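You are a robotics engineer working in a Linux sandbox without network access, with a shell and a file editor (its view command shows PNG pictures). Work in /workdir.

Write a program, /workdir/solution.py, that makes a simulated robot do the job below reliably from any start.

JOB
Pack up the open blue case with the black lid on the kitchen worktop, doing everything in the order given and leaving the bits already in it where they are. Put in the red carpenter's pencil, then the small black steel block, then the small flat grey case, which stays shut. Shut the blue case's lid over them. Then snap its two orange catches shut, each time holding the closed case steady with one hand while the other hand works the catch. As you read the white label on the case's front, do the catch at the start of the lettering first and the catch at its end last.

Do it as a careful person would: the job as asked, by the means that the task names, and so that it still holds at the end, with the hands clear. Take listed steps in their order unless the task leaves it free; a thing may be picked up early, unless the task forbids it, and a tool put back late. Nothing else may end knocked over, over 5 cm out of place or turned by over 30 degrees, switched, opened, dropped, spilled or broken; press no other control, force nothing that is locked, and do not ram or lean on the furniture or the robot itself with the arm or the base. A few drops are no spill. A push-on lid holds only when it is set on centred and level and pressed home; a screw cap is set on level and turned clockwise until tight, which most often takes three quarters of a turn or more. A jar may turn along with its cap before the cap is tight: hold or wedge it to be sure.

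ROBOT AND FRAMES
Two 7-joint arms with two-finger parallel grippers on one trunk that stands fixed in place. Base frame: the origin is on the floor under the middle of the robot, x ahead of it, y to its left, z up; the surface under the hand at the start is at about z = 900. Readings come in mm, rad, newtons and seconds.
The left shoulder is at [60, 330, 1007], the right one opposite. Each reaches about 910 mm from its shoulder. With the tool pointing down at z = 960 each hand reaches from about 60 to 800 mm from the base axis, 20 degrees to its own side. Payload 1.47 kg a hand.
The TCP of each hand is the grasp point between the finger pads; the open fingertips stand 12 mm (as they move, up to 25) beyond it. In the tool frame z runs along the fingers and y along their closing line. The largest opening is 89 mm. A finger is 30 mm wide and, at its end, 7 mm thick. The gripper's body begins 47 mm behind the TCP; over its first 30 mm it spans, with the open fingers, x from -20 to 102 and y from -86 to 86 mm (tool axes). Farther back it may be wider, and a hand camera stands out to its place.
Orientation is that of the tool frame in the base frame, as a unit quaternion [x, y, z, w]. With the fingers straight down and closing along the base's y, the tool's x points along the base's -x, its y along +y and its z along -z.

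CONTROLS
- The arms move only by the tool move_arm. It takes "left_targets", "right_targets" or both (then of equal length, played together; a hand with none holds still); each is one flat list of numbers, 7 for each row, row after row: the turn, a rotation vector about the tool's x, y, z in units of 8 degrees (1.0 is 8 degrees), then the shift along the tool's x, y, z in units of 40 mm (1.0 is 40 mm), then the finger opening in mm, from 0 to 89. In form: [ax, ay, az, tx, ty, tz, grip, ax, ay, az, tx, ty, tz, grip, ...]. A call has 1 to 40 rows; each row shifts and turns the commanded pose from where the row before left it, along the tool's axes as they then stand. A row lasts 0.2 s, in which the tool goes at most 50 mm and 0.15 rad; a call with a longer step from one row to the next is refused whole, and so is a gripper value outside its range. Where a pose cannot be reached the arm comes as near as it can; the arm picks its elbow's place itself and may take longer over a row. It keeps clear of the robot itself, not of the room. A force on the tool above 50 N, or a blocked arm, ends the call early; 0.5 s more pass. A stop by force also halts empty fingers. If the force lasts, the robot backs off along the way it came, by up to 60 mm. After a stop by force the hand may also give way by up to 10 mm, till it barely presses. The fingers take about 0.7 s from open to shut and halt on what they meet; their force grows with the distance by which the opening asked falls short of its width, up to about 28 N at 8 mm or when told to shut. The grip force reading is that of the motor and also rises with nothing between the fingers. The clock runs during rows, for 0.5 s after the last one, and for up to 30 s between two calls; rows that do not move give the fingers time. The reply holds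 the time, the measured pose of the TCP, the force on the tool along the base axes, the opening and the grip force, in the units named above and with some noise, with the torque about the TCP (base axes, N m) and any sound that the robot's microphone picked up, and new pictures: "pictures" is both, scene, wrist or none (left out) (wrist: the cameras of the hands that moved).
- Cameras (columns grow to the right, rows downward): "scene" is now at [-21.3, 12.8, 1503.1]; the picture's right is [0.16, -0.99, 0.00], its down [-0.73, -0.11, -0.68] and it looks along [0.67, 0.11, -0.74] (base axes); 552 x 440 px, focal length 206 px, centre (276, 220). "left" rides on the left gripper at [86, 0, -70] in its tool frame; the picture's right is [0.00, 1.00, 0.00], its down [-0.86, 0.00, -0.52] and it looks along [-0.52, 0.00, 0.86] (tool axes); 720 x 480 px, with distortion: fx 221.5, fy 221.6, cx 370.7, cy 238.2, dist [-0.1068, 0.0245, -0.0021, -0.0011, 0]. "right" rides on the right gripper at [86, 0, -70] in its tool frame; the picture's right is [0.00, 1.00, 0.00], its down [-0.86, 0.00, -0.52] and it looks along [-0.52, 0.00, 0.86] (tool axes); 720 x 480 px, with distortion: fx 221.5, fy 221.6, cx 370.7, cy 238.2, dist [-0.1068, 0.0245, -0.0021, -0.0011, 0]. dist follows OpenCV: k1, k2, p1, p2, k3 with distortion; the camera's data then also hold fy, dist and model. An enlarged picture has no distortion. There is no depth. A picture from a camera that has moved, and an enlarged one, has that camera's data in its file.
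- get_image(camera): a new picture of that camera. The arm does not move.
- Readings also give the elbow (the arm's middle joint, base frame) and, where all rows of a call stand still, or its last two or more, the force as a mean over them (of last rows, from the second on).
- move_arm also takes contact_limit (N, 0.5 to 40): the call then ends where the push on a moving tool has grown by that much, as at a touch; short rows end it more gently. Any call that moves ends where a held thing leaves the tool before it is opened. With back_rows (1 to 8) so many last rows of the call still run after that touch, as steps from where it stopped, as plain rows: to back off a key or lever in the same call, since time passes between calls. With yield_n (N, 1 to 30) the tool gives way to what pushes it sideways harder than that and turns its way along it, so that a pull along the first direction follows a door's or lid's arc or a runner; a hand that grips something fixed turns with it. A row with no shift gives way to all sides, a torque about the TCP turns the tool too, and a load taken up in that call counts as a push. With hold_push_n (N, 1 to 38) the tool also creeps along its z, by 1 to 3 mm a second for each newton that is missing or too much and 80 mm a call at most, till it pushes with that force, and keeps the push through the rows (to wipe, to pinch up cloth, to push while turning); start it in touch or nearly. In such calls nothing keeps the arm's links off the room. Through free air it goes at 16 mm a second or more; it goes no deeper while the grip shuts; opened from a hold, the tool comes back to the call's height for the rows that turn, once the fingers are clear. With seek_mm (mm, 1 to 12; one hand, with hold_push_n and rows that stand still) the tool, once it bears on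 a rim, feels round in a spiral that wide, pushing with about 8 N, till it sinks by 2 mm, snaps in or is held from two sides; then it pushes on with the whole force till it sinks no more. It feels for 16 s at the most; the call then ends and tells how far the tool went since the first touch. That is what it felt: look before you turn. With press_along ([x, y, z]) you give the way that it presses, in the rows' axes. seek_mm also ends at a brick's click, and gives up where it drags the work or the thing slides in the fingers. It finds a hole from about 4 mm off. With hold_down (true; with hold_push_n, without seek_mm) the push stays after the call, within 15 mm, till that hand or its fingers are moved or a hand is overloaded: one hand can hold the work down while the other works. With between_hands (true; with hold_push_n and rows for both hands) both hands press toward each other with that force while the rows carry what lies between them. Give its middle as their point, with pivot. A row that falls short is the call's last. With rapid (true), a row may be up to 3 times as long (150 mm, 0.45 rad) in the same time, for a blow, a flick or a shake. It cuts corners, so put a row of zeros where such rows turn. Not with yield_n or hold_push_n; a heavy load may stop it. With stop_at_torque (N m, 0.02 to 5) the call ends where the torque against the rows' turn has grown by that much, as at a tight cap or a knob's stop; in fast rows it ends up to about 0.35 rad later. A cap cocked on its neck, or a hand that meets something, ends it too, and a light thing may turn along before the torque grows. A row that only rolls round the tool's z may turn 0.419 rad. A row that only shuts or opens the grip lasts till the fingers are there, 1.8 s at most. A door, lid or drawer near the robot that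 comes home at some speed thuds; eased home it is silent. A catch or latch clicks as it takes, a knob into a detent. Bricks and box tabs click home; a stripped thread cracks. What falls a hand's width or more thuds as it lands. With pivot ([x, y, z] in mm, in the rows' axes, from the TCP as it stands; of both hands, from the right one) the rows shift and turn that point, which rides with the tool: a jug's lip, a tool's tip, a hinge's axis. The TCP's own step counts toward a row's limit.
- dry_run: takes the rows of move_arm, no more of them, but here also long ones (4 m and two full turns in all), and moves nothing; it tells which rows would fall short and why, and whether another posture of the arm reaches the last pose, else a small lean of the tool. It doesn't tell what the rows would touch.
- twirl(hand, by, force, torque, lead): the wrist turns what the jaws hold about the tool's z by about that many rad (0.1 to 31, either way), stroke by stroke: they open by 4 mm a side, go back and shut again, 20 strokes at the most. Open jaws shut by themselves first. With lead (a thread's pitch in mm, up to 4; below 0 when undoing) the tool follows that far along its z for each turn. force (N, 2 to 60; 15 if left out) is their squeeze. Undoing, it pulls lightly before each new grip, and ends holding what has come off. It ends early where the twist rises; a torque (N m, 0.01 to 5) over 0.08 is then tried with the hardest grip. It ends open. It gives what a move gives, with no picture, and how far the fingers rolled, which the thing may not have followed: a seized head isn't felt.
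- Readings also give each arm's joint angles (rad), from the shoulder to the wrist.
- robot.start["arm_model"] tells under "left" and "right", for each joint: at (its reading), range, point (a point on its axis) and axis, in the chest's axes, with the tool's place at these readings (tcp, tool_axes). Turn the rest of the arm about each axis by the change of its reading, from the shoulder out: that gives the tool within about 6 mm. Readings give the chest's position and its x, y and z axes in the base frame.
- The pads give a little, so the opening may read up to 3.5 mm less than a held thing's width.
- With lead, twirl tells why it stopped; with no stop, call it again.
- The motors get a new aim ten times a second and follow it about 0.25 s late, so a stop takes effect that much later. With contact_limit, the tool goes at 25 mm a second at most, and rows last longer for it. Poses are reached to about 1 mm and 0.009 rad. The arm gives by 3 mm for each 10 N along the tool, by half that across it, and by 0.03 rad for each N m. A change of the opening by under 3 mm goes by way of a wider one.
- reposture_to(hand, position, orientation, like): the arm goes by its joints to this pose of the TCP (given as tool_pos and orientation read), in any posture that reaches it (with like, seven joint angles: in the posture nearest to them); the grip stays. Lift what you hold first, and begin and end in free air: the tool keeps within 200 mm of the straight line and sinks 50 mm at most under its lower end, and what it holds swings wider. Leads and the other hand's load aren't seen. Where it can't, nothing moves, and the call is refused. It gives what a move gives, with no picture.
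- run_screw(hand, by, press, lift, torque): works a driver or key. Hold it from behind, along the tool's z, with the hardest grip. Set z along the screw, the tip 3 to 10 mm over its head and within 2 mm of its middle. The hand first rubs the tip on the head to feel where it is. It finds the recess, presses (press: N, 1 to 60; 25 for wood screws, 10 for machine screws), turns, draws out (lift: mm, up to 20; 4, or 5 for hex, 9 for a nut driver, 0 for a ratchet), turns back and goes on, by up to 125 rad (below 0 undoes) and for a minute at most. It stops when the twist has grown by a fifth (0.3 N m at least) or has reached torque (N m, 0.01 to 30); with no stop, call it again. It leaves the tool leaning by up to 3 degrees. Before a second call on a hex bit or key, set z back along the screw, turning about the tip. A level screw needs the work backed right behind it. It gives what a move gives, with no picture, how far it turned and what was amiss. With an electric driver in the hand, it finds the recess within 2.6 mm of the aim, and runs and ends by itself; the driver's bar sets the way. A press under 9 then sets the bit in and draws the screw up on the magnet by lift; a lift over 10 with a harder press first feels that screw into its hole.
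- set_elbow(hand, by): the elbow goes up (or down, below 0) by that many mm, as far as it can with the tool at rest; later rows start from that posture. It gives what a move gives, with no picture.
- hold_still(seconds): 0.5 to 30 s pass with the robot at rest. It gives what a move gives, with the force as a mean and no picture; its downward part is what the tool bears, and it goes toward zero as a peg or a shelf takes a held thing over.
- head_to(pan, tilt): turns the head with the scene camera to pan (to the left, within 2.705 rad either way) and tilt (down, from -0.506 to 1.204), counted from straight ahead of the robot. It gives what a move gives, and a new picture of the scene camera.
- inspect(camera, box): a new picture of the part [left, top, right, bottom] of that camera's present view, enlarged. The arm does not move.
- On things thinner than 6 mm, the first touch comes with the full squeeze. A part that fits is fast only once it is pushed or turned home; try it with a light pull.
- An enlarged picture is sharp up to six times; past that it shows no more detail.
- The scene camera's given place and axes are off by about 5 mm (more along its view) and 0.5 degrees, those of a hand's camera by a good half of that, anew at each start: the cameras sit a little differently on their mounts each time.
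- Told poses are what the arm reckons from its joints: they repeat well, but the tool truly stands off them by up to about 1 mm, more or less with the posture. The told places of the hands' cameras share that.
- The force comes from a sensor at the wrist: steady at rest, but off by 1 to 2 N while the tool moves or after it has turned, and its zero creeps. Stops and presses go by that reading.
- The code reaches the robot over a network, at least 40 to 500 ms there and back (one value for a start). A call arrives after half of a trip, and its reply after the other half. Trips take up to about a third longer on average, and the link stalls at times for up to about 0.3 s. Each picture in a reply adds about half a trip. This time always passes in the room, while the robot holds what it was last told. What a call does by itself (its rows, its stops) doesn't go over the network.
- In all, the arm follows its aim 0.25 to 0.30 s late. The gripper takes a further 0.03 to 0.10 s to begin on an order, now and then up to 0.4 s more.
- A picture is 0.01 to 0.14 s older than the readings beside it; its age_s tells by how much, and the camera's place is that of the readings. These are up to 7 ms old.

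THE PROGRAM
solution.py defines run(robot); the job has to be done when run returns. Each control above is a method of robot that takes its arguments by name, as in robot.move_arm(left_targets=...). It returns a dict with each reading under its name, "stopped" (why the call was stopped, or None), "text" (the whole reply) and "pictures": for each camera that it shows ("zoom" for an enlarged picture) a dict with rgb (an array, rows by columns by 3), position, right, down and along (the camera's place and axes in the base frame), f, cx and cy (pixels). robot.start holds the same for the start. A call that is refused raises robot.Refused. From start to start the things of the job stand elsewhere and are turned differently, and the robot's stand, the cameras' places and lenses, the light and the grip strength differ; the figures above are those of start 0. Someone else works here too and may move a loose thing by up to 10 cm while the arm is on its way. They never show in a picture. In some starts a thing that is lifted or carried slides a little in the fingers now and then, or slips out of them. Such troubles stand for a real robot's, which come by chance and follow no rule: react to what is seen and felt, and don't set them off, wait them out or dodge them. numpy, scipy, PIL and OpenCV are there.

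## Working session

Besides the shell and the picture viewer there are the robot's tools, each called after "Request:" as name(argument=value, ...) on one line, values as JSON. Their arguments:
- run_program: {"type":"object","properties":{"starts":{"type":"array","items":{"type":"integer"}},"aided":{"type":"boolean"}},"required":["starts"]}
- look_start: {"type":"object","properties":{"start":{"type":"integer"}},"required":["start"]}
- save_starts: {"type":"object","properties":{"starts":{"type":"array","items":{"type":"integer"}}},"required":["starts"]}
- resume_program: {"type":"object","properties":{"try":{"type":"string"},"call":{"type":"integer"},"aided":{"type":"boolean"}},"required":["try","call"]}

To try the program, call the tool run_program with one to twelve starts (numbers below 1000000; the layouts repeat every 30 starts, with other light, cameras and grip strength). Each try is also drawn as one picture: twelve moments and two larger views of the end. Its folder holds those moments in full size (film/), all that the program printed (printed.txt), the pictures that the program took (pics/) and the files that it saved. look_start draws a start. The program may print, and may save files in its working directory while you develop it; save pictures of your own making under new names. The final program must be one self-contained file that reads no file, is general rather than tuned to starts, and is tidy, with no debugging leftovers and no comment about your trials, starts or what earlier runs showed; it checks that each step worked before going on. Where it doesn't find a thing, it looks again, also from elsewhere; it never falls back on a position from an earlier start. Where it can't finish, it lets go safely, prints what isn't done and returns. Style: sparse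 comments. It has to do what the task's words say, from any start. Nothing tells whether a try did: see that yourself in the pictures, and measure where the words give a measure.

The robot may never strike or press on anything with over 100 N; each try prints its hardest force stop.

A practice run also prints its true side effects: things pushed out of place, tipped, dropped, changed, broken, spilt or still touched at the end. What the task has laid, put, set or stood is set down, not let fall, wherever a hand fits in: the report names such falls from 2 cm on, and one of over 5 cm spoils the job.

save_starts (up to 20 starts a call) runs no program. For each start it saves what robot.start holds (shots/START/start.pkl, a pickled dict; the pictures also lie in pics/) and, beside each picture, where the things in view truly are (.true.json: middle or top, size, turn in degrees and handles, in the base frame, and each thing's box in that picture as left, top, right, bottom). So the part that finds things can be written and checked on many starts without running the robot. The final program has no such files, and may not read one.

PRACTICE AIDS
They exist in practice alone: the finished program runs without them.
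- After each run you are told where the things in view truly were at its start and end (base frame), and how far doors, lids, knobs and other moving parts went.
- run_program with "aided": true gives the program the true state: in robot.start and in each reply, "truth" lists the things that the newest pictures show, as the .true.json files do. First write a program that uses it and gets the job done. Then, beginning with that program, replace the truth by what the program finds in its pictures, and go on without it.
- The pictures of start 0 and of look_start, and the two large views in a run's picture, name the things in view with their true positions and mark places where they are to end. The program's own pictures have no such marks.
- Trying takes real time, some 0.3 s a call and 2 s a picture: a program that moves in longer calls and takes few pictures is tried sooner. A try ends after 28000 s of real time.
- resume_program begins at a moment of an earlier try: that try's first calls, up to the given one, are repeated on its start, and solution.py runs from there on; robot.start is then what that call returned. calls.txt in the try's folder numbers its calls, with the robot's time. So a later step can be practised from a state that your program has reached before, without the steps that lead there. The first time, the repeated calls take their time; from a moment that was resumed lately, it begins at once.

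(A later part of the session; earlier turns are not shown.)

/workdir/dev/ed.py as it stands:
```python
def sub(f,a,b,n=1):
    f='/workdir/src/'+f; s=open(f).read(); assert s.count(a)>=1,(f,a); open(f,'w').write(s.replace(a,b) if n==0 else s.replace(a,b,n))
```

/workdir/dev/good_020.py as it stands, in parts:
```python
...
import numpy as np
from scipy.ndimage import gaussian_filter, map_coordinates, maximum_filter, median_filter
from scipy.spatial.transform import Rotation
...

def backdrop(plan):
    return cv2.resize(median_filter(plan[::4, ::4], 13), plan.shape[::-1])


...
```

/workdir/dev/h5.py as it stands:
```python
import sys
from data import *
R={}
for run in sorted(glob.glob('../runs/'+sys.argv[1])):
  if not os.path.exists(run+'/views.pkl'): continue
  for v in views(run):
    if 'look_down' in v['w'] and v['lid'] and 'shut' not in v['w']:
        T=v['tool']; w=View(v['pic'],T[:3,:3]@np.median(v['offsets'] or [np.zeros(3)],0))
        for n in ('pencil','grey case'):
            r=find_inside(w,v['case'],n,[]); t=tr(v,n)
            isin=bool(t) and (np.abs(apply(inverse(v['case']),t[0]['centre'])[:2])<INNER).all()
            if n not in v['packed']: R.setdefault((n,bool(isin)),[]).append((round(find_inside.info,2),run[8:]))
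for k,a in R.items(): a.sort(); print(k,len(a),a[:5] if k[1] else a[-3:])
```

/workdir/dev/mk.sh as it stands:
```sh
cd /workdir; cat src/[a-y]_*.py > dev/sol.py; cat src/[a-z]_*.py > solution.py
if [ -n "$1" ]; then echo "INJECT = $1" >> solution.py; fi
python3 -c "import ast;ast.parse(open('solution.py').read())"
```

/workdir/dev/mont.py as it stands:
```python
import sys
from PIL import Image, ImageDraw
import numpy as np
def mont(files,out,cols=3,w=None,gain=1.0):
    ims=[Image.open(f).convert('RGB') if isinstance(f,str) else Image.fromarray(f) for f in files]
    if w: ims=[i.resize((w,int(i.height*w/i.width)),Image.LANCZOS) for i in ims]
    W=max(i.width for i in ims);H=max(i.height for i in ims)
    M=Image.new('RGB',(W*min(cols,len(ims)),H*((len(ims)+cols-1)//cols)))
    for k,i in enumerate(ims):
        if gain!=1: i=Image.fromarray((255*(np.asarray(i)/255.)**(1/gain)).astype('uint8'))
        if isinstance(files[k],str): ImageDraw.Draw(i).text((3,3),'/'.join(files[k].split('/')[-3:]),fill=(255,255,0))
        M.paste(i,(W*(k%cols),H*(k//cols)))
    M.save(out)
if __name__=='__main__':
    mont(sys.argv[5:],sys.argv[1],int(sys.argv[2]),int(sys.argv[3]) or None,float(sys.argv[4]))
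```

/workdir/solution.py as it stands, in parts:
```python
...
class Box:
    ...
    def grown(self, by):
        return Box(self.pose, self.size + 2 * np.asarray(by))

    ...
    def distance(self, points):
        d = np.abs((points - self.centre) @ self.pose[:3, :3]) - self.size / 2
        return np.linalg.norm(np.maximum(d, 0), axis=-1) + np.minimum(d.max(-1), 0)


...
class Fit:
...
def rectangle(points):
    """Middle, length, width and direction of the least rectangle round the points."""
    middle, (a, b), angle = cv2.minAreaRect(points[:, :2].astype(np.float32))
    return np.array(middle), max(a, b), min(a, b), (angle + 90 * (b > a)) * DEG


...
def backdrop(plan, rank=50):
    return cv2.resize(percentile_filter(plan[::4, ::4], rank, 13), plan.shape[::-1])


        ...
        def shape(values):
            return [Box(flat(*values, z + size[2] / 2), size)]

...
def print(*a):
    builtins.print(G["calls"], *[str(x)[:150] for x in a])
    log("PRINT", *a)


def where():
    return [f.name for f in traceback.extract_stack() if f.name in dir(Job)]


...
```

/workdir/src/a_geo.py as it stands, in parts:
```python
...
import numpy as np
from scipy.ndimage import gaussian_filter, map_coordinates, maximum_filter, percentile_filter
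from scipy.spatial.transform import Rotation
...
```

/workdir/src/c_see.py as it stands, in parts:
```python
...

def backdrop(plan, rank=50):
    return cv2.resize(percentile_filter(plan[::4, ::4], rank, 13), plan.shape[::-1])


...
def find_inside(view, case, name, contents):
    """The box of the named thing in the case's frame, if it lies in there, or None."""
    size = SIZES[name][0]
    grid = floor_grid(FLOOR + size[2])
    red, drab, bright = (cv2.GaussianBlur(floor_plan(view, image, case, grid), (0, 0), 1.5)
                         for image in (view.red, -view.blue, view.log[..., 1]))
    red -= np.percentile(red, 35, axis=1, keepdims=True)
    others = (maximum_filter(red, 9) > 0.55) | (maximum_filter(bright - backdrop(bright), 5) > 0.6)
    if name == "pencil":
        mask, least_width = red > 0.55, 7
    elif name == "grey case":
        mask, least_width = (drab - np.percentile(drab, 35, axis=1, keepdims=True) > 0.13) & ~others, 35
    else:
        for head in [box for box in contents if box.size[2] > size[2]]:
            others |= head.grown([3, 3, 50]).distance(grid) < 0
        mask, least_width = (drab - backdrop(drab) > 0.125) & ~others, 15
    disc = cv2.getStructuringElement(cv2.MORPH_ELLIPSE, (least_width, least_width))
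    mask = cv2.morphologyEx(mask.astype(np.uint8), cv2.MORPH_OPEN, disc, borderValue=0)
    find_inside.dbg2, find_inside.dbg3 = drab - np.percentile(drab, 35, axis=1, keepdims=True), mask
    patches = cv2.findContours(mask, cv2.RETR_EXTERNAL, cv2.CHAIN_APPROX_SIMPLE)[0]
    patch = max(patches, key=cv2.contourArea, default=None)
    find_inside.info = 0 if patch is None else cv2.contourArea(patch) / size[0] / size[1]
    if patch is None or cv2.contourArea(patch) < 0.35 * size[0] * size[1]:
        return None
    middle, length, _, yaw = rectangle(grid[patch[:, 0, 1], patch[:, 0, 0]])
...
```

```bash
cd /workdir; cat src/f_job.py
```

```text
# The job

TRIES, SEARCHES = 12, 4
OVERVIEW = aimed([-98, 0, 160], 0, LOOK_DOWN)


def other(hand):
    return "left" if hand == "right" else "right"


class Job:
    def __init__(self, robot):
        self.rig = Rig(robot)
        self.case, self.lid, self.catches = None, LID_OPEN, dict.fromkeys(SIDE, CATCH_OPEN)
        self.loose, self.packed, self.bits, self.held = {}, {}, [], dict.fromkeys(SIDE)
        self.last_place, self.glimpses, self.vain_searches = {}, {name: [] for name in SIZES}, dict.fromkeys(SIZES, 0)
        self.seen_from_aside, self.transfer = np.inf, None

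    def case_parts(self):
        if self.case is None:
            return []
        parts = [wall.moved(self.case) for wall in WALLS] + lid_parts(self.case, self.lid)
        return parts + [part for side in SIDE for part in catch_parts(self.case, side, self.catches[side])]

    def obstacles(self, but=None):
        return [CUPBOARD] + self.case_parts() + [bulk(name, box) for name, box in self.loose.items() if name != but]

    def contents(self):
        return self.bits + [bulk(name, box) for name, box in self.packed.items()]

    # Moving

    def go(self, hand, *poses, **options):
        if not self.rig.move(hand, *poses, **options):
            raise Failed(f"the {hand} hand was stopped: {self.rig.now['stopped']}")
        if self.rig.miss(hand, poses[-1]) > 5:
            self.rig.move(hand, poses[-1], **options)
        if self.rig.miss(hand, poses[-1]) > 10:
            raise Failed(f"the {hand} hand fell short of its aim")

    def go_by_case(self, hand, *poses, **options):
        self.go(hand, *[self.case @ pose for pose in poses], **options)

    def travel(self, hand, pose):
        gap, held = max(self.rig.gap(hand), self.rig.opening[hand]), self.held[hand]
        if self.rig.miss(hand, pose) > 2 or np.linalg.norm(rotvec(inverse(pose) @ self.rig.pose(hand))) > DEG:
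            way = route(hand, self.rig.pose(hand), pose, gap, self.obstacles() + [WORKTOP], held)
            self.go(hand, *way, step=22 if held else 35)

    def park(self, hand):
        pose = aimed([400, 420 * SIDE[hand], TABLE + 250], 0, LOOK_DOWN)
        if self.rig.miss(hand, pose) > 20:
            self.travel(hand, pose)

    def arrive(self, hand, pose, camera):
        """Goes to a pose in the case's frame, and follows the case if the camera then shows that it has moved."""
        for _ in range(3):
            aim = self.case @ pose
            self.travel(hand, aim)
            view = self.look(camera)
            if not view.shows_case:
                self.travel(camera, self.case @ shift(-50, 50 * SIDE[camera], 70) @ OVERVIEW)
                view = self.look(camera)
            if view.shows_case and apart(aim, self.case @ pose) < 10:
                self.travel(hand, self.case @ pose)
                return view
        raise Failed("the blue case was not seen")

    def heading(self, hand, point):
        """The direction, in the case's frame, in which the arm reaches for this point of it."""
        dx, dy, _ = point - apply(inverse(self.case), SHOULDER[hand])
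        return np.clip(np.arctan2(dy, dx), -50 * DEG, 50 * DEG)

    def back_off(self):
        self.withdraw()
        for hand in SIDE:
            pose = self.rig.pose(hand)
            if clearance(hand, pose, self.rig.gap(hand), self.case_parts() + [WORKTOP]) < 15:
                self.rig.move(hand, pose @ shift(0, 0, -60), step=5, contact_limit=10)

    # Looking

    def note_case(self, view):
        """Keeps the case's pose from the most nearly overhead look since it last moved."""
        for lid in (LID_OPEN, 0) if len(self.packed) == len(SIZES) else (LID_OPEN,):
            case = find_case(view, self.case, shut=not lid)
            if case is not None:
                aside = np.linalg.norm(view.eye[:2] - case[:2, 3])
                if aside < max(80, self.seen_from_aside) or has_moved(case, self.case):
                    self.case, self.seen_from_aside = case, aside
                self.lid = lid
                return True
        return False

    def is_credible(self, name, box, view):
        """Whether a sighting lies near where the thing last was, or agrees with one made from elsewhere."""
        return name in self.last_place and np.linalg.norm((box.centre - self.last_place[name])[:2]) < 150 or any(
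            np.linalg.norm(place - box.centre) < 14 and np.linalg.norm(eye - view.eye) > 100
            for eye, place in self.glimpses[name])

    def note_things(self, view):
        hidden = view.hidden | view.cover([box.grown(3) for box in [SHELL.moved(self.case), *self.case_parts()]])
        for name in [name for name in reversed(SIZES) if name not in self.packed]:
            box = last = self.loose.pop(name, None)
            if not last or np.linalg.norm(last.centre - view.eye) < 350:
                found = sightings(view, name, hidden, last, 4 + self.vain_searches[name])
                if name == "steel block" and "grey case" in self.loose:
                    found += block_on(view, self.loose["grey case"])
                box = next((box for box in found if self.is_credible(name, box, view)), None)
                self.glimpses[name] += [(view.eye, box.centre) for box in found]
                if last and not box and masked(hidden, view.project(last.points(10))).mean() > 0.2:
                    box = last
            if box:
                self.loose[name], self.last_place[name] = box, box.centre
                hidden = hidden | view.cover([box.grown(3)])

    def look(self, hand):
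        view = self.rig.view(hand)
        if self.held[hand]:
            view.hidden |= view.cover([self.held[hand].grown(8).moved(self.rig.pose(hand))])
        view.shows_case = self.note_case(view)
        if self.case is not None and not self.held[hand]:
            self.note_things(view)
        return view

    def look_down(self, hand):
        self.park(other(hand))
        self.travel(hand, self.case @ OVERVIEW)
        self.rig.grip(hand, WIDE)
        return self.arrive(hand, OVERVIEW, hand)

    def look_at(self, place):
        hand, pose = plan_look(place, self.obstacles())
        self.park(other(hand))
        self.travel(hand, pose)
        self.rig.grip(hand, WIDE)
        return self.look(hand)

    def survey(self):
        for hand in SIDE:
            self.note_case(self.rig.view(hand))
        for hand in SIDE:
            self.park(hand)
            self.look(hand)
        for hand in SIDE:
            if self.case is None:
                self.travel(hand, aimed([330, 120 * SIDE[hand], TABLE + 280], 0, LOOK_DOWN))
                self.look(hand)
                self.park(hand)
        if self.case is None:
            raise Failed("the blue case was not found")
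        self.bits = find_bits(self.look_down("left"), self.case)

    def seen_inside(self, name, hand):
        view = self.look_down(hand)
        box = find_inside(view, self.case, name, self.contents())
        if not box and name == "steel block":
            # If it fell in, it may have pushed a bit aside and lie in its place.
            self.bits = find_bits(view, self.case)[:len(self.bits)]
            box = find_inside(view, self.case, name, self.contents())
        if box:
            self.packed[name] = box
            self.loose.pop(name, None)
        return bool(box)

    def search(self, name):
        """Looks from one place after another until the thing is seen, on the worktop or in the case."""
        if name in self.last_place:
            self.look_at(self.last_place[name])
        while self.vain_searches[name] < SEARCHES:
            if name in self.loose or self.seen_inside(name, "left" if self.vain_searches[name] % 2 else "right"):
                return
            for place in lookouts(self.vain_searches[name]):
                self.look_at(place)
                if name in self.loose:
                    return
            self.vain_searches[name] += 1
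        raise Lost(f"the {name} was not found")

    # Packing

    def approach(self, name):
        """Brings a hand over the thing, and returns it with its grasp once a close look agrees with the one before."""
        last = None
        for _ in range(8):
            thing = self.loose[name]
            hand, grasp = plan_transfer(name, thing, self.case, self.contents(), self.obstacles(but=name))
            if grasp is None:
                self.draw_out(name)
                last = None
            else:
                self.park(other(hand))
                self.rig.grip(hand, min(grasp.opening, self.rig.opening[hand]))
                self.travel(hand, grasp.hover)
                self.rig.grip(hand, grasp.opening)
                if last and apart(thing.pose, last.pose) < 12:
                    return hand, grasp
                self.look(hand)
                last = thing
            if self.loose.get(name, thing) is thing:
                self.loose.pop(name, None)
                raise Failed(f"the {name} was not where it had been seen")
        raise Failed(f"the {name} could not be got at")

    def draw_out(self, name):
        """Slides a thing that lies too close to others into the open, with the shut fingertips on its top."""
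        view = self.look_at(self.last_place[name])
        if name not in self.loose:
            return
        hand, top, move = plan_drag(name, self.loose[name], self.obstacles(but=name), view)
        self.park(other(hand))
        self.rig.grip(hand, 0)
        self.travel(hand, lifted(top, 80))
        self.go(hand, lifted(top, 8), step=5, contact_limit=4)
        if not self.rig.move(hand, lifted(top, -6), step=2, contact_limit=3):
            self.rig.rest(hand, hold_push_n=6)
            self.rig.move(hand, shift(*move) @ self.rig.pose(hand), step=5, hold_push_n=6)
        self.go(hand, lifted(self.rig.pose(hand), 80), step=15)
        self.look_at(self.last_place[name] + move)

    def holds(self, hand, grasp):
        return any(max(side - 8, 4) <= self.rig.gap(hand) <= side + 3 for side in grasp.held.size)

    def take(self, name, hand, grasp):
        self.rig.move(hand, grasp.near, grasp.pose @ shift(0, 0, -6), step=5, contact_limit=5)
        if self.rig.miss(hand, grasp.pose) < 9:
            self.rig.move(hand, lifted(grasp.pose, -3 * grasp.on_surface), step=2, contact_limit=3)
        if self.rig.miss(hand, grasp.pose) > 6:
            raise Failed(f"the fingers met something beside the {name}")
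        if self.rig.now["stopped"]:
            self.rig.move(hand, lifted(self.rig.pose(hand), 1))
        self.rig.grip(hand, 0)
        if not self.holds(hand, grasp):
            raise Failed(f"the fingers missed the {name}")
        self.held[hand] = bulk(name, grasp.held)
        self.go(hand, grasp.high, step=15)

    def lower(self, hand, pose):
        """Goes down to the pose until the held thing touches, and tells whether that was at about its height."""
        if self.rig.move(hand, lifted(pose, 8), step=5, contact_limit=5):
            self.rig.move(hand, lifted(pose, -12), step=2, contact_limit=3)
        return self.rig.pose(hand)[2, 3] < pose[2, 3] + 16

    def put(self, name, hand, grasp):
        """Sets the held thing down in the case, and returns the box where it was felt to lie."""
        release = release_gap(name, max(grasp.width, self.rig.gap(hand) - 1))
        spot = best_spot(hand, name, grasp.held, release, self.case, self.contents())[1]
        if spot is None:
            raise Failed(f"there is no room for the {name}")
        above = lifted(spot, grasp.high[2, 3] - TABLE - spot[2, 3])
        self.arrive(hand, above, hand)
        if not self.holds(hand, grasp):
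            raise Failed(f"the {name} slipped")
        if not self.lower(hand, self.case @ spot):
            raise Failed(f"the {name} met something on its way in")
        if not self.holds(hand, grasp):
            raise Failed(f"the {name} slipped")
        self.rig.grip(hand, release)
        self.held[hand] = None
        return grasp.held.moved(inverse(self.case) @ self.rig.pose(hand))

    def withdraw(self):
        """Ends a transfer with the hand raised; a thing that it still holds is first set back where it lay."""
        if not self.transfer:
            return
        name, hand, grasp = self.transfer

        def rise():
            pose = self.rig.pose(hand)
            self.go(hand, lifted(pose, max(0, grasp.high[2, 3] - pose[2, 3])), step=18)

        if self.held[hand]:
            self.rig.rest(hand)
        if self.rig.opening[hand] == 0 and self.rig.gap(hand) > 3:
            if self.held[hand]:
                rise()
                self.travel(hand, grasp.high)
                self.lower(hand, grasp.pose)
            self.rig.grip(hand, release_gap(name, self.rig.gap(hand) + 2))
        self.held[hand], self.transfer, self.last_place[name] = None, None, self.rig.pose(hand)[:3, 3]
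        self.go(hand, self.rig.pose(hand) @ shift(0, 0, -25), step=8)
        rise()

    def pack(self, name):
        if name not in self.loose:
            self.search(name)
        if name in self.packed:
            return
        hand, grasp = self.approach(name)
        self.transfer = name, hand, grasp
        del self.loose[name]
        self.take(name, hand, grasp)
        felt = self.put(name, hand, grasp)
        self.withdraw()
        if not self.seen_inside(name, hand) and name in self.loose:
            raise Failed(f"the {name} is still outside the case")
        self.packed.setdefault(name, felt)

    # Shutting

    def lower_lid(self):
        """The left hand brings the lid down by its edge, and the right one eases it home under its tab."""
        def at_edge(angle, back=0):
            lid, along = lid_frame(angle * DEG), unit([0.34, -0.94, -0.15])
            pose, across = shift(*apply(lid, [-180, 150, 3]) - back * along), unit(np.cross(along, lid[:3, 0]))
            pose[:3, :3] = np.c_[np.cross(across, along), across, along]
            return pose

        def under_tab(angle, drop=0, back=0):
            point = apply(lid_frame(angle * DEG), [-TAB_END - 8, 10, 0]) - [back, 0, drop]
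            return aimed(point, 25 * DEG, 45 * DEG) @ shift(-15.5, 0, 0)

        self.travel("right", self.case @ shift(0, -280, 40) @ OVERVIEW)
        self.rig.grip("left", WIDE)
        self.arrive("left", at_edge(95, 70), "right")
        self.rig.grip("right", 0)
        self.go_by_case("left", at_edge(95), step=5, contact_limit=4)
        self.rig.opening["left"] = 36
        self.go_by_case("left", *[at_edge(angle) for angle in range(90, 29, -5)], step=12)
        self.lid = 27 * DEG
        self.travel("right", self.case @ under_tab(22, 10, 40))
        self.go_by_case("right", under_tab(22, 10), under_tab(22), step=10)
        self.go_by_case("left", at_edge(22), step=6)
        self.rig.opening["left"] = 50
        self.go_by_case("left", at_edge(22, 70), step=15)
        self.go_by_case("right", *[under_tab(angle) for angle in range(20, 3, -4)], step=6)
        self.go_by_case("right", under_tab(0), under_tab(0, 6), step=1.2)
        self.lid = 0
        self.go_by_case("right", under_tab(0, 6, 28), under_tab(0, -70, 35), step=15)

    def shut_lid(self):
        self.look_down("right")
        if self.lid:
            self.lower_lid()
            self.look_down("right")
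        if self.lid:
            raise Failed("the lid is still open")

    def snap(self, side):
        """One hand presses the shut case down on the worktop while the other pushes the catch on its own side home."""
        holder = other(side)
        for tilt in (0, 10, 20, 30):
            on_lid = fingertips_on([-55, 85 * SIDE[holder], LID_TOP], 0, tilt * DEG)
            if spare_reach(holder, self.case @ lifted(on_lid, 60)) > 5:
                break

        def on_catch(angle, out=0):
            point = apply(catch_frame(side, angle * DEG), [-2, 0, 32]) - out * X
            heading = self.heading(side, catch_frame(side, 0)[:3, 3])
            return aimed(point - 7 * abs(np.sin(heading)) * X, heading, 25 * DEG) @ shift(-15, 0, 1 - tip(0))

        def is_shut(clicked):
            self.catches[side] = catch_angle(self.rig.view(side), self.case, side)
            return self.catches[side] < (27 if clicked else 12) * DEG

        ready = lifted(on_catch(70, 25), 80)
        self.rig.opening = dict.fromkeys(SIDE, 0)
        self.park(side)
        self.arrive(holder, lifted(on_lid, 40), holder)
        self.go_by_case(holder, lifted(on_lid, 15), step=10)
        if self.rig.move(holder, self.case @ lifted(on_lid, -8), step=2, contact_limit=3):
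            raise Failed("the lid was not felt")
        if self.rig.miss(holder, self.case @ on_lid) > 7:
            raise Failed("the lid is not right down")
        self.rig.rest(holder, hold_push_n=20, hold_down=True, press_along=(-on_lid[2, :3]).tolist())
        self.travel(side, self.case @ ready)
        if not is_shut(False):
            self.go_by_case(side, on_catch(70, 25), on_catch(70, 10), step=12)
            for angle in (60, 45, 30, 20, 15, 10, 5, 0, -5):
                free = self.rig.move(side, self.case @ on_catch(angle), step=3, contact_limit=6)
                clicked = "click" in self.rig.heard
                if clicked or not free:
                    break
            self.go_by_case(side, on_catch(30, 30), ready, step=12)
            if not is_shut(clicked):
                raise Failed(f"the {side} catch did not take")
        self.go_by_case(holder, lifted(on_lid, 60), step=12)

    def clear_hands(self):
        self.back_off()
        for hand in SIDE:
            self.park(hand)

    def attempt(self, step, *arguments):
        for retry in range(TRIES):
            try:
                if retry:
                    self.back_off()
                step(*arguments)
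                return True
            except (Failed, self.rig.robot.Refused) as trouble:
                print(trouble)
                if isinstance(trouble, Lost):
                    break
        return False


def run(robot):
    job = Job(robot)
    steps = [("find the blue case", job.survey)]
    steps += [(f"put in the {name}", job.pack, name) for name in SIZES]
    steps += [("shut the lid", job.shut_lid)]
    steps += [(f"snap the {side} catch", job.snap, side) for side in ("left", "right")]
    while steps and job.attempt(*steps[0][1:]):
        steps.pop(0)
    if not job.attempt(job.clear_hands):
        steps.append(("take the hands clear",))
    print("Not done: " + ", ".join(step[0] for step in steps) if steps else "The case is packed and latched.")
```

```bash
cd /workdir; cat src/z_dev.py; cat dev/h2.py dev/h3.py dev/h4.py dev/packed.py
```

```text
# ---- development hooks ----
import pickle, time, traceback, builtins
np.set_printoptions(precision=1, suppress=True, linewidth=200)
NM = {'pencil': 'carpenter pencil', 'steel block': 'steel spacer', 'grey case': 'driver bit case'}
_run, _view, _plan, _drag, _look, _inside, _route, _catch, _bits = run, Rig.view, plan_transfer, plan_drag, Job.look, find_inside, route, catch_angle, find_bits
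G = {"n": 0, "calls": 0}
INJECT = {}


def log(*a):
    with open("log.txt", "a") as f:
        builtins.print(G["calls"], *a, file=f)


def print(*a):
    builtins.print(G["calls"], *[str(x)[:150] for x in a])
    log("PRINT", *a)


def where():
    return [f.name for f in traceback.extract_stack() if f.name in dir(Job)]


class Spy:
    def __init__(self, robot):
        self.r, self.start, self.Refused = robot, robot.start, robot.Refused

    def __getattr__(self, name):
        def call(**kw):
            cut = False
            if name == "move_arm" and "put" in where() and "travel" in where():
                key, thing = next(iter(kw)), G["job"].transfer[0]
                rows = np.reshape(kw[key], (-1, 7))
                if len(rows) > 8 and INJECT.get(thing):
                    lo, hi = INJECT[thing].pop(0)
                    k = int(np.random.default_rng(int(abs(rows.sum()) * 1e4)).uniform(lo, hi) * min(len(rows), 31))
                    rows = np.vstack([rows[:k + 2], np.zeros((7, 7))])
                    rows[k:k + 4, 6] = min(89, G["job"].transfer[2].width + 25)
                    kw[key], cut = rows.ravel().tolist(), True
            rep = getattr(self.r, name)(**kw)
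            if cut:
                rep["stopped"] = "INJECTED"
            G["calls"] += 1
            G["rep"] = rep
            if name == "move_arm":
                h = "left" if "left_targets" in kw else "right"
                heard = [l for l in rep["text"].splitlines() if l.startswith("heard")]
                log("move", ".".join(w for w in where() if w not in ("attempt", "go", "go_by_case", "pack")), h, rep["time_s"], len(kw[h + "_targets"]) // 7, rep[h + "_tool_pos"], "F", rep[h + "_contact_force"], "gap", rep[h + "_finger_gap"], *heard, "STOP " + rep["stopped"] if rep["stopped"] else "", "| q", rep[h + "_joint angles"], "el", rep[h + "_elbow"])
            return rep
        return call


def view(self, hand):
    v = _view(self, hand)
    rep, job = G["rep"], G["job"]
    G["truth"] = rep.get("truth")
    pic = dict(rep["pictures"][hand]); pic.pop("rgb")
    G.setdefault("log", []).append(dict(call=G["calls"], hand=hand, pic=pic, tool=self.pose(hand), gap=self.gap(hand), truth=G["truth"], where=where(),
        offsets=list(self.offsets[hand]), packed={n: (b.pose, b.size) for n, b in job.packed.items()}, loose={n: (b.pose, b.size) for n, b in job.loose.items()},
        case=job.case, lid=job.lid, catches=dict(job.catches), other=(self.pose(other(hand)), self.gap(other(hand))),
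        held=job.held[hand] and (job.held[hand].pose, job.held[hand].size)))
    pickle.dump(G["log"], open("views.pkl", "wb"))
    return v


def _t(name):
    return [t for t in G["truth"] or [] if t["name"] == name and "centre" in t]


def _err(C, T):
    return np.r_[(inverse(T) @ C)[:2, 3], wrap(2 * (yaw_of(C) - yaw_of(T))) / 2 / DEG]


def look(self, hand):
    before, t0 = dict(self.loose), time.process_time()
    find_case.info = 0, 0
    v = _look(self, hand)
    out = [f"case {v.shows_case} m{find_case.info[0]:.2f} s{find_case.info[1]:.2f} lid {self.lid / DEG:.0f}"]
    for t in _t("boring bit case") * (self.case is not None):
        out.append(_err(self.case, flat(*t["centre"][:2], (t["yaw"] + 90) * DEG)))
    for n in NM:
        b = self.loose.get(n)
        if b is not before.get(n):
            t = _t(NM[n])
            out += ["|", n[:3], "lost" if b is None else _err(b.pose, flat(*t[0]["centre"][:2], t[0]["yaw"] * DEG) @ shift(-10 * (n == "pencil"), -3 * (n == "grey case"), 0)) if t else f"at{b.centre}"]
    log("look", ".".join(w for w in where() if w not in ("attempt", "pack", "look")), hand, *out, f"{time.process_time() - t0:.1f}s")
    return v


def plan_transfer(name, thing, *a):
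    hand, grasp = _plan(name, thing, *a)
    log("plan", name, thing.centre, round(yaw_of(thing.pose) / DEG), hand, *(grasp.info if grasp else ()))
    return hand, grasp


def plan_drag(*a):
    r = _drag(*a)
    log("drag", r[0], r[1][:3, 3], r[1][:3, 2] * 100, r[2])
    return r


def find_inside(view, case, name, contents):
    b = _inside(view, case, name, contents)
    log("inside", name, round(find_inside.info, 2), b and b.centre)
    return b


def route(*a):
    t0 = time.process_time()
    r = _route(*a)
    if len(r) > 1:
        log("route", a[0], a[1][:3, 3], *[p[:3, 3] for p in r], f"{time.process_time() - t0:.1f}s")
    return r


def catch_angle(*a):
    r = _catch(*a)
    log("catch", a[2], round(r / DEG), [t.get("now") for t in _t(a[2] + " case catch")])
    return r


def find_bits(*a):
    r = _bits(*a)
    log("bits", *[(*b.centre[:2].round().astype(int).tolist(), round(yaw_of(b.pose) / DEG)) for b in r[::2]])
    return r


Rig.view, Job.look = view, look


def run(robot):
    init = Job.__init__

    def keep(self, r):
        G["job"] = self
        init(self, r)
    Job.__init__ = keep
    t = time.time()
    try:
        _run(Spy(robot))
    except Exception:
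        builtins.print(traceback.format_exc()[-600:])
    Job.__init__ = init
    if G["job"].case is not None:
        c = robot.start["pictures"]["scene"]
        d = np.array([c["right"], c["down"], c["along"]]) @ (apply(G["job"].case, [-110, 0, 35]) - c["position"])
        u, v = c["cx"] + c["f"] * d[0] / d[2], c["cy"] + c["f"] * d[1] / d[2]
        z = robot.inspect(camera="scene", box=[int(u - 46), int(v - 23), int(u + 46), int(v + 23)])
        cv2.imwrite("label.png", z["pictures"]["zoom"]["rgb"][..., ::-1])
    log("time", G["rep"]["time_s"], "real", round(time.time() - t), "cpu", round(time.process_time()))
import sys
from data import *
ims=[]
for run in sorted(glob.glob('../runs/'+sys.argv[1])):
  out=[]
  if not os.path.exists(run+'/views.pkl'): continue
  for v in views(run):
    if 'seen_inside' in v['w'] and len(v['packed'])==1:
        T=v['tool']; w=View(v['pic'],T[:3,:3]@np.median(v['offsets'] or [np.zeros(3)],0))
        p=Box(*v['packed']['pencil'])
        r=find_inside(w,v['case'],'steel block',b0+[bulk('pencil',p)]); k=''
        if not r:
            b=find_bits(w,v['case'])[:12]; p=find_inside(w,v['case'],'pencil',b) or p
            r=find_inside(w,v['case'],'steel block',b+[bulk('pencil',p)]); k='*'
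        t=tr(v,'steel block'); e=np.linalg.norm((apply(v['case'],r.centre)-t[0]['centre'])[:2]) if r and t else -1
        isin=bool(t) and (np.abs(apply(inverse(v['case']),t[0]['centre'])[:2])<INNER).all()
        bad=bool(r)!=isin or e>8
        out.append('!!'*int(bad)+k+(f"{find_inside.info:.2f}L{find_inside.dbg:.0f}e{e:.0f}" if r else f'-{find_inside.info:.2f}'))
        if bad or run.endswith('019_start41') and len(out)<3:
            im=np.dstack([np.clip(find_inside.dbg2*400+80,0,255).astype(np.uint8)]*3); im[find_inside.dbg3>0,0]=0
            ims.append(im[::-1,::-1])
    elif 'survey.look_down' in v['w']:
        T=v['tool']; w=View(v['pic'],T[:3,:3]@np.median(v['offsets'] or [np.zeros(3)],0)); b0=find_bits(w,find_case(w,v['case'],False))
  print(run[8:].replace('_start','_'),*out,end=' | ')
ims=(ims+[ims[0]*0]*5)[:min(15,(len(ims)+4)//5*5)]
cv2.imwrite('m.png',np.vstack([np.hstack(ims[i:i+5]) for i in range(0,len(ims),5)]))
import sys
from data import *
D=[]
for run in sorted(glob.glob('../runs/'+sys.argv[1])):
  if not os.path.exists(run+'/views.pkl'): continue
  for v in views(run):
    if 'seen_inside' in v['w'] and len(v['packed'])==1:
        T=v['tool']; w=View(v['pic'],T[:3,:3]@np.median(v['offsets'] or [np.zeros(3)],0))
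        t=tr(v,'steel block'); c=apply(inverse(v['case']),t[0]['centre']) if t else None
        if c is not None and not (np.abs(c[:2])<INNER).all(): c=None
        P=np.dstack([floor_plan(w,w.log[...,k],v['case'],floor_grid(23)) for k in range(3)])
        D.append(dict(id=run[8:].replace('_start','_'),P=P,c=c,yaw=t and t[0]['yaw']*DEG-yaw_of(v['case']),b0=[(b.pose,b.size) for b in b0],b1=[(b.pose,b.size) for b in find_bits(w,v['case'])],p=v['packed']['pencil'],grid=floor_grid(23).astype(np.float32)))
    elif 'survey.look_down' in v['w']:
        T=v['tool']; w=View(v['pic'],T[:3,:3]@np.median(v['offsets'] or [np.zeros(3)],0)); b0=find_bits(w,find_case(w,v['case'],False))
pickle.dump(D,open('/tmp/floors.pkl','wb'))
A=[];S=[];ims=[]
for d in D:
    if d['c'] is None: continue
    R=d['P']-np.dstack([backdrop(np.ascontiguousarray(d['P'][...,k])) for k in range(3)])
    m=Box(flat(*d['c'][:2],d['yaw'],23),(24,12,50)).distance(d['grid'])<0
    A.append(np.median(R[m],0))
    for b in d['b0'][1::2]: S.append(np.median(R[Box(*b).grown([-8,-3,50]).distance(d['grid'])<0],0))
    if len(ims)==0 or d['id']!=last: ims.append(np.clip(R[::-1,::-1,::-1]*120+100,0,255).astype(np.uint8))
    last=d['id']
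np.set_printoptions(precision=2)
for X_ in (np.array(A),np.array(S)): print(np.percentile(np.c_[X_,X_[:,0]-X_[:,2],X_[:,0]-X_[:,1]],[0,5,25,50,75,95,100],axis=0).T)
ims=ims[:40]; cv2.imwrite('m.png',cv2.resize(np.vstack([np.hstack(ims[i:i+8]) for i in range(0,40,8)]),None,fx=.72,fy=.72,interpolation=cv2.INTER_AREA))
from data import *
D=pickle.load(open('/tmp/floors.pkl','rb'))
for d in D:
    P=d['P']; bl=lambda a:cv2.GaussianBlur(np.ascontiguousarray(a),(0,0),1.5)
    d['im']=bl(P[...,0]-P[...,2]); d['ims']={r:d['im']-backdrop(d['im'],r) for r in (50,35,25)}
    d['red']=bl(P[...,0]-P[...,1]); d['red']-=np.percentile(d['red'],35,axis=1,keepdims=True)
    d['g']=bl(P[...,1]); d['g']-=backdrop(d['g'])
    for k in('b0','b1'):
        d['h'+k]=np.all([Box(*b).grown([3,3,50]).distance(d['grid'])>0 for b in d[k][:12:2]],0)
        d['s'+k]=np.all([Box(*b).grown([3,3,50]).distance(d['grid'])>0 for b in d[k][1:12:2]],0)
def f(d,k,th,ths,tg,disc):
    m=(d['ims'][ths]>th)&(cv2.dilate(d['red'],np.ones((9,9)))<0.55)&(cv2.dilate(d['g'],np.ones((5,5)))<tg)&d['h'+k]
    m=cv2.morphologyEx(m.astype(np.uint8),cv2.MORPH_OPEN,cv2.getStructuringElement(cv2.MORPH_ELLIPSE,(disc,disc)),borderValue=0)
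    p=max(cv2.findContours(m,cv2.RETR_EXTERNAL,cv2.CHAIN_APPROX_SIMPLE)[0],key=cv2.contourArea,default=None)
    if p is None: return 0,99,0
    mid,L,_,_=rectangle(d['grid'][p[:,0,1],p[:,0,0]])
    return cv2.contourArea(p)/700,0 if d['c'] is None else np.linalg.norm(mid-d['c'][:2]),L
np.set_printoptions(precision=2)
for th,ths,tg,disc in itertools.product((0.125,0.145,0.165),(50,35,25),(0.6,0.75),(15,)):
    F=[max(f(d,k,th,ths,tg,disc)[0] for k in('b0','b1')) for d in D if d['c'] is None]
    T=[]
    for d in D:
        if d['c'] is not None:
            r=f(d,'b0',th,ths,tg,disc)
            if r[0]<.35: r=f(d,'b1',th,ths,tg,disc)
            T.append(r)
    T=np.array(T)
    print(th,ths,tg,disc,'false',np.sort(F)[-3:],'true',np.sort(T[:,0])[:4],'err',np.sort(T[:,1])[-4:].round(),'L',np.sort(T[:,2])[-3:].round())
"""Montage of the last overhead picture of the open case in each try."""
import sys,glob,json,cv2,numpy as np
ims=[]
for run in sorted(glob.glob('../runs/'+sys.argv[1])):
    last=None
    for f in sorted(glob.glob(run+'/pics/*_*t.png')):
        im=cv2.imread(f).astype(float)+6; w=np.median(im[-48:,290:430],(0,1)); n=im/w
        b=np.log(n[...,0]/n[...,2])>0.4
        if b[70:285,225:525].mean()>0.5 and b[70:285,560:].mean()<0.15 and b[70:285,:190].mean()<0.15: last=f,im
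    f,im=last; im=im[45:315,180:570]; im=(255*np.clip(im/np.percentile(im,97),0,1)**.7).astype(np.uint8)
    cv2.putText(im,f[12:].replace('/pics',''),(4,14),0,.5,(0,255,255)); ims.append(im)
ims+=[ims[0]*0]*(-len(ims)%4)
cv2.imwrite('m.png',np.vstack([np.hstack(ims[i:i+4]) for i in range(0,len(ims),4)]))
```

```bash
cd /workdir; sh dev/mk.sh; cp dev/good_020.py solution.py; cd dev; export OMP_NUM_THREADS=1; ls -la /tmp/floors.pkl; cat data.py
cat > h6.py <<'E'
from data import *
from numpy.lib.stride_tricks import sliding_window_view as swv
import warnings; warnings.simplefilter('ignore')
D=pickle.load(open('/tmp/floors.pkl','rb'))
def nanback(plan,others):
    a=np.pad(np.where(others,np.nan,plan)[::4,::4],6,mode='symmetric')
    return cv2.resize(np.nan_to_num(np.nanmedian(swv(a,(13,13)),(2,3)),nan=np.median(plan)),plan.shape[::-1])
for d in D:
    P=d['P']; bl=lambda a:cv2.GaussianBlur(np.ascontiguousarray(a),(0,0),1.5)
    d['im']=im=bl(P[...,0]-P[...,2])
    d['red']=bl(P[...,0]-P[...,1]); d['red']-=np.percentile(d['red'],35,axis=1,keepdims=True)
    d['g']=bl(P[...,1]); d['g']-=backdrop(d['g'])
    d['o']=o=(maximum_filter(d['red'],9)>.55)|(maximum_filter(d['g'],5)>.6)
    fl=np.percentile(im,35,axis=1,keepdims=True)
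    d['ims']={'now':im-backdrop(im),'fill':im-backdrop(np.where(o,fl,im)),'nan':im-nanback(im,o),'fillred':im-backdrop(np.where(maximum_filter(d['red'],9)>.55,fl,im))}
    for k in('b0','b1'):
        d['h'+k]=np.all([Box(*b).grown([3,3,50]).distance(d['grid'])>0 for b in d[k][:12:2]],0)
def f(d,k,th,ths,disc):
    m=(d['ims'][ths]>th)&~d['o']&d['h'+k]
    m=cv2.morphologyEx(m.astype(np.uint8),cv2.MORPH_OPEN,cv2.getStructuringElement(cv2.MORPH_ELLIPSE,(disc,disc)),borderValue=0)
    p=max(cv2.findContours(m,cv2.RETR_EXTERNAL,cv2.CHAIN_APPROX_SIMPLE)[0],key=cv2.contourArea,default=None)
    if p is None: return 0,99,0
    mid,L,_,_=rectangle(d['grid'][p[:,0,1],p[:,0,0]])
    return cv2.contourArea(p)/700,0 if d['c'] is None else np.linalg.norm(mid-d['c'][:2]),L
np.set_printoptions(precision=2)
print(len(D),sum(d['c'] is not None for d in D))
for ths,th,disc in itertools.product(('now','fill','fillred','nan'),(0.125,0.14,0.16),(15,)):
    F=[max(f(d,k,th,ths,disc)[0] for k in('b0','b1')) for d in D if d['c'] is None]
    T=[]
    for d in D:
        if d['c'] is not None:
            r=f(d,'b0',th,ths,disc)
            if r[0]<.35: r=f(d,'b1',th,ths,disc)
            T.append(r)
    T=np.array(T)
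    print(th,ths,disc,'false',np.sort(F)[-3:],'true',np.sort(T[:,0])[:6],'err',np.sort(T[:,1])[-4:].round(),'L',np.sort(T[:,2])[-3:].round())
E
python3 h6.py
```

```text
-rw-r--r-- 1 agent agent 140618763 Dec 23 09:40 /tmp/floors.pkl
import pickle,glob,os
from PIL import Image
from sol import *
np.set_printoptions(precision=1,suppress=True,linewidth=200)
NM={'pencil':'carpenter pencil','steel block':'steel spacer','grey case':'driver bit case'}
def views(run):
    L=pickle.load(open(run+'/views.pkl','rb'))
    fs=[f for f in sorted(glob.glob(run+'/pics/*.png')) if '/000_' not in f and 'zoom' not in f and 'scene' not in f]
    for v,f in zip(L,fs):
        assert v['hand'] in f
        v['file']=f; v['id']=os.path.basename(run)+'/'+os.path.basename(f)[:-4]; v['w']='.'.join(w for w in v['where'] if w not in('look','pack','view','attempt','work'))
        v['pic']['rgb']=np.asarray(Image.open(f).convert('RGB'))
    return L[:len(fs)]
def tr(v,name):
    return [t for t in v['truth'] or [] if t['name']==NM.get(name,name) and 'centre' in t]
def prepared(run,cal=True):
    offs={h:[] for h in SIDE}
    for i,v in enumerate(views(run)):
        h=v['hand'];T=v['tool']
        if v['gap']>=88 and T[2,3]<1250:
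            o,m=camera_offset(View(v['pic']),T,v['gap'])
            if m>0.8: offs[h].append(o)
        w=View(v['pic'],T[:3,:3]@np.median(offs[h] if cal and offs[h] else [np.zeros(3)],0))
        w.hidden|=w.cover([p.grown(1.5).moved(T) for p in gripper(v['gap'])])
        if v['held']: w.hidden|=w.cover([Box(*v['held']).grown(8).moved(T)])
        t=tr(v,'boring bit case')
        v['C']=flat(*t[0]['centre'][:2],(t[0]['yaw']+90)*DEG) if t else v['case']
        yield v,w
def err(C,T):
    return 'None' if C is None else str(np.r_[(C-T)[:2,3],wrap(2*(yaw_of(C)-yaw_of(T)))/2/DEG])
from mont import mont
def draw(w,boxes,img=None,k=2,crop=None):
    im=np.exp(w.log)-6 if img is None else np.dstack([img]*3)
    if img is None: im=255*np.clip(im/np.percentile(im,90),0,1)**.7
    im=cv2.resize(np.clip(im,0,255).astype(np.uint8),None,fx=k,fy=k,interpolation=cv2.INTER_CUBIC)
    for b in boxes:
        for p in w.project(apply(b.pose,outline(w,b)[0])):
            x,y=((p+.5)*k-.5).round().astype(int)
            if 0<=x<im.shape[1] and 0<=y<im.shape[0]: im[y,x]=(0,255,0)
    if crop: im=im[crop[1]*k:crop[3]*k,crop[0]*k:crop[2]*k]
    return im
def replay(run):
    """The views as the program had them."""
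    for v in views(run):
        T=v['tool']
        w=View(v['pic'],T[:3,:3]@np.median(v['offsets'] or [np.zeros(3)],0))
        w.hidden|=w.cover([p.grown(1.5).moved(T) for p in gripper(v['gap'])]+([p.grown(5).moved(v['other'][0]) for p in gripper(v['other'][1])] if 'other' in v else []))
        if v['held']: w.hidden|=w.cover([Box(*v['held']).grown(8).moved(T)])
        t=tr(v,'boring bit case')
        v['C']=flat(*t[0]['centre'][:2],(t[0]['yaw']+90)*DEG) if t else v['case']
        yield v,w
def pick(run,call):
    for v in views(run):
        if v['call']==call: return v['file']
107 68
0.125 now 15 false [0.21 0.21 0.23] true [0.   0.   0.   0.   0.52 0.52] err [99. 99. 99. 99.] L [45. 46. 46.]
0.14 now 15 false [0 0 0] true [0.   0.   0.   0.   0.21 0.49] err [99. 99. 99. 99.] L [42. 46. 46.]
0.16 now 15 false [0 0 0] true [0.   0.   0.   0.   0.   0.46] err [99. 99. 99. 99.] L [42. 46. 46.]
0.125 fill 15 false [0.21 0.21 0.23] true [0.36 0.52 0.52 0.52 0.53 0.53] err [ 6.  7.  8. 34.] L [46. 46. 46.]
0.14 fill 15 false [0 0 0] true [0.21 0.49 0.5  0.5  0.5  0.5 ] err [6. 6. 6. 8.] L [46. 46. 46.]
0.16 fill 15 false [0 0 0] true [0.   0.47 0.47 0.47 0.48 0.49] err [ 6.  6.  8. 99.] L [42. 46. 46.]
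0.125 fillred 15 false [0.21 0.21 0.23] true [0.52 0.52 0.52 0.53 0.53 0.53] err [6. 6. 7. 8.] L [46. 46. 46.]
0.14 fillred 15 false [0 0 0] true [0.21 0.49 0.5  0.5  0.5  0.5 ] err [6. 6. 6. 8.] L [46. 46. 46.]
0.16 fillred 15 false [0 0 0] true [0.   0.46 0.47 0.47 0.48 0.49] err [ 6.  6.  8. 99.] L [42. 46. 46.]
0.125 nan 15 false [0.21 0.21 0.23] true [0.52 0.52 0.52 0.53 0.53 0.53] err [6. 6. 7. 8.] L [46. 46. 46.]
0.14 nan 15 false [0 0 0] true [0.   0.49 0.5  0.5  0.5  0.5 ] err [ 6.  6.  8. 99.] L [43. 46. 46.]
0.16 nan 15 false [0 0 0] true [0.   0.46 0.47 0.47 0.48 0.49] err [ 6.  6.  8. 99.] L [42. 46. 46.]
```

```bash
cd /workdir/dev; export OMP_NUM_THREADS=1; PYTHONPATH=. python3 - <<'E'
from ed import sub
sub('a_geo.py','maximum_filter, percentile_filter','maximum_filter, median_filter')
sub('c_see.py','''def backdrop(plan, rank=50):
    return cv2.resize(percentile_filter(plan[::4, ::4], rank, 13), plan.shape[::-1])''','''def backdrop(plan):
    return cv2.resize(median_filter(plan[::4, ::4], 13), plan.shape[::-1])''')
sub('c_see.py','''    red -= np.percentile(red, 35, axis=1, keepdims=True)
    others = (maximum_filter(red, 9) > 0.55) | (maximum_filter(bright - backdrop(bright), 5) > 0.6)
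    if name == "pencil":
        mask, least_width = red > 0.55, 7
    elif name == "grey case":
        mask, least_width = (drab - np.percentile(drab, 35, axis=1, keepdims=True) > 0.13) & ~others, 35
    else:
        for head in [box for box in contents if box.size[2] > size[2]]:
            others |= head.grown([3, 3, 50]).distance(grid) < 0
        mask, least_width = (drab - backdrop(drab) > 0.125) & ~others, 15
''','''    floor_red, floor_drab = np.percentile([red, drab], 35, axis=2, keepdims=True)
    pencil = red > floor_red + 0.55
    by_pencil = maximum_filter(pencil, 9)
    others = by_pencil | (maximum_filter(bright - backdrop(bright), 5) > 0.6)
    if name == "pencil":
        mask, least_width = pencil, 7
    elif name == "grey case":
        mask, least_width = (drab > floor_drab + 0.13) & ~others, 35
    else:
        for head in [box for box in contents if box.size[2] > size[2]]:
            others |= head.grown([3, 3, 50]).distance(grid) < 0
        mask, least_width = (drab > backdrop(np.where(by_pencil, floor_drab, drab)) + 0.125) & ~others, 15
''')
E
cd ..; sh dev/mk.sh; cp dev/good_020.py solution.py; cd dev; (python3 h2.py '0[12]*' > /tmp/h2.txt 2>&1 &  python3 h5.py '02*' > /tmp/h5.txt 2>&1 & python3 sim.py 0 28 > /tmp/sim.txt 2>&1; wait); tail -c 2500 /tmp/h2.txt; echo; tail -c 800 /tmp/h5.txt; tail -n 8 /tmp/sim.txt | cut -c1-250
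```

```text
010_15 | 010_16 | 010_2 | 010_23 | 010_28 | 010_9 | 011_15 *-0.00 1.11L37e2 | 011_16 0.64L31e1 | 011_22 *-0.00 *-0.00 *-0.00 | 011_23 0.96L35e2 | 011_28 1.22L37e1 | 011_8 *-0.00 0.76L34e1 | 012_1 1.15L38e1 | 012_13 *-0.00 1.01L35e1 | 012_15 1.20L38e2 | 012_20 1.11L38e3 | 012_22 1.29L34e6 | 012_23 *-0.00 1.41L46e5 | 013_33 *-0.00 0.68L34e2 | 013_34 1.01L37e1 | 013_35 1.26L46e5 | 013_36 1.06L37e1 | 013_37 *-0.23 1.07L37e2 | 013_40 1.08L35e2 | 013_41 *-0.00 1.01L37e2 | 013_42 0.92L35e2 | 013_44 0.99L36e2 | 013_52 0.87L37e2 | 014_42 0.93L34e0 | 014_77 *-0.00 0.97L42e1 | 014_78 1.12L46e6 | 014_79 0.92L35e1 | 014_81 1.03L37e0 | 014_84 0.92L36e2 | 014_85 1.01L37e1 | 014_86 1.12L41e3 | 014_87 1.14L38e4 | 014_89 0.98L35e1 | 016_109 *-0.00 1.06L36e1 | 016_111 *-0.21 0.89L39e2 | 016_61 0.92L37e4 | 016_64 *-0.00 *-0.00 *-0.00 *-0.00 *-0.00 *-0.00 | 016_65 *-0.00 *-0.00 *-0.00 *-0.00 *-0.00 | 016_72 *-0.00 *-0.00 *-0.00 *-0.00 *-0.00 *-0.00 | 017_64 *0.52L22e5 *0.52L21e6 *0.53L22e6 *0.53L21e7 *0.53L22e6 | 017_65 0.89L36e2 | 017_72 *-0.21 *-0.00 *-0.00 *-0.00 *-0.00 | 018_33 *-0.00 1.00L36e2 | 018_34 0.91L36e2 | 018_35 1.27L46e2 | 018_36 1.08L43e1 | 019_37 *-0.00 !!0.52L22e8 | 019_40 1.08L36e3 | 019_41 1.13L37e5 1.13L37e4 1.13L37e4 0.91L38e4 1.06L39e3 | 019_44 0.97L36e1 | 019_52 0.90L35e2 | 019_65 1.05L38e1 | 021_300 0.86L35e1 | 021_301 0.91L38e3 | 021_302 0.98L36e1 | 021_303 *-0.00 0.74L36e2 | 021_304 1.17L37e1 | 021_305 0.81L36e5 0.77L34e5 0.86L37e6 0.89L37e6 | 021_308 *-0.00 1.09L36e2 | 021_309 0.92L36e0 | 021_310 1.05L36e2 | 021_311 1.49L39e3 | 021_312 | 021_313 1.08L40e2 | 
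('pencil', False) 14 [(0, '021_start311'), (0, '021_start312'), (0, '021_start313')]
('grey case', False) 43 [(0, '021_start313'), (0, '021_start313'), (0, '021_start313')]
('pencil', True) 12 [(1.08, '021_start303'), (1.08, '021_start310'), (1.09, '021_start309'), (1.1, '021_start302'), (1.1, '021_start305')]
('grey case', True) 11 [(0.56, '021_start309'), (0.65, '021_start302'), (0.67, '021_start302'), (0.77, '021_start304'), (0.77, '021_start310')]
0 pen l (0, 0, 0, 20, 1) 71.5 4.4 0.0; ste r (1, 0, 0, 22, 2) 57.3 5.4 3.0; gre r (0, 0, 0, 19, 12) 28.2 3.7 0.0;  clr 26 approach.travel reach -5 survey.park.travel hands 62 snap.go_by_case 9s
28 DRAG pencil left [-87.  50.   0.]; pen l (2, 0, 32, 20, 1) 46.4 2.8 10.4; ste r (1, 0, 0, 22, 2) 9.5 6.5 4.4; gre r (0, 0, 0, 19, 12) 34.0 3.7 0.0;  clr 5 snap.park.travel reach -6 survey.park.travel hands 52 snap.go_by_case 12s
```

```bash
cd /workdir; sh dev/mk.sh '{"steel block": [(0.1,0.75)]}'; tail -n 1 solution.py
```

```text
INJECT = {"steel block": [(0.1,0.75)]}
```

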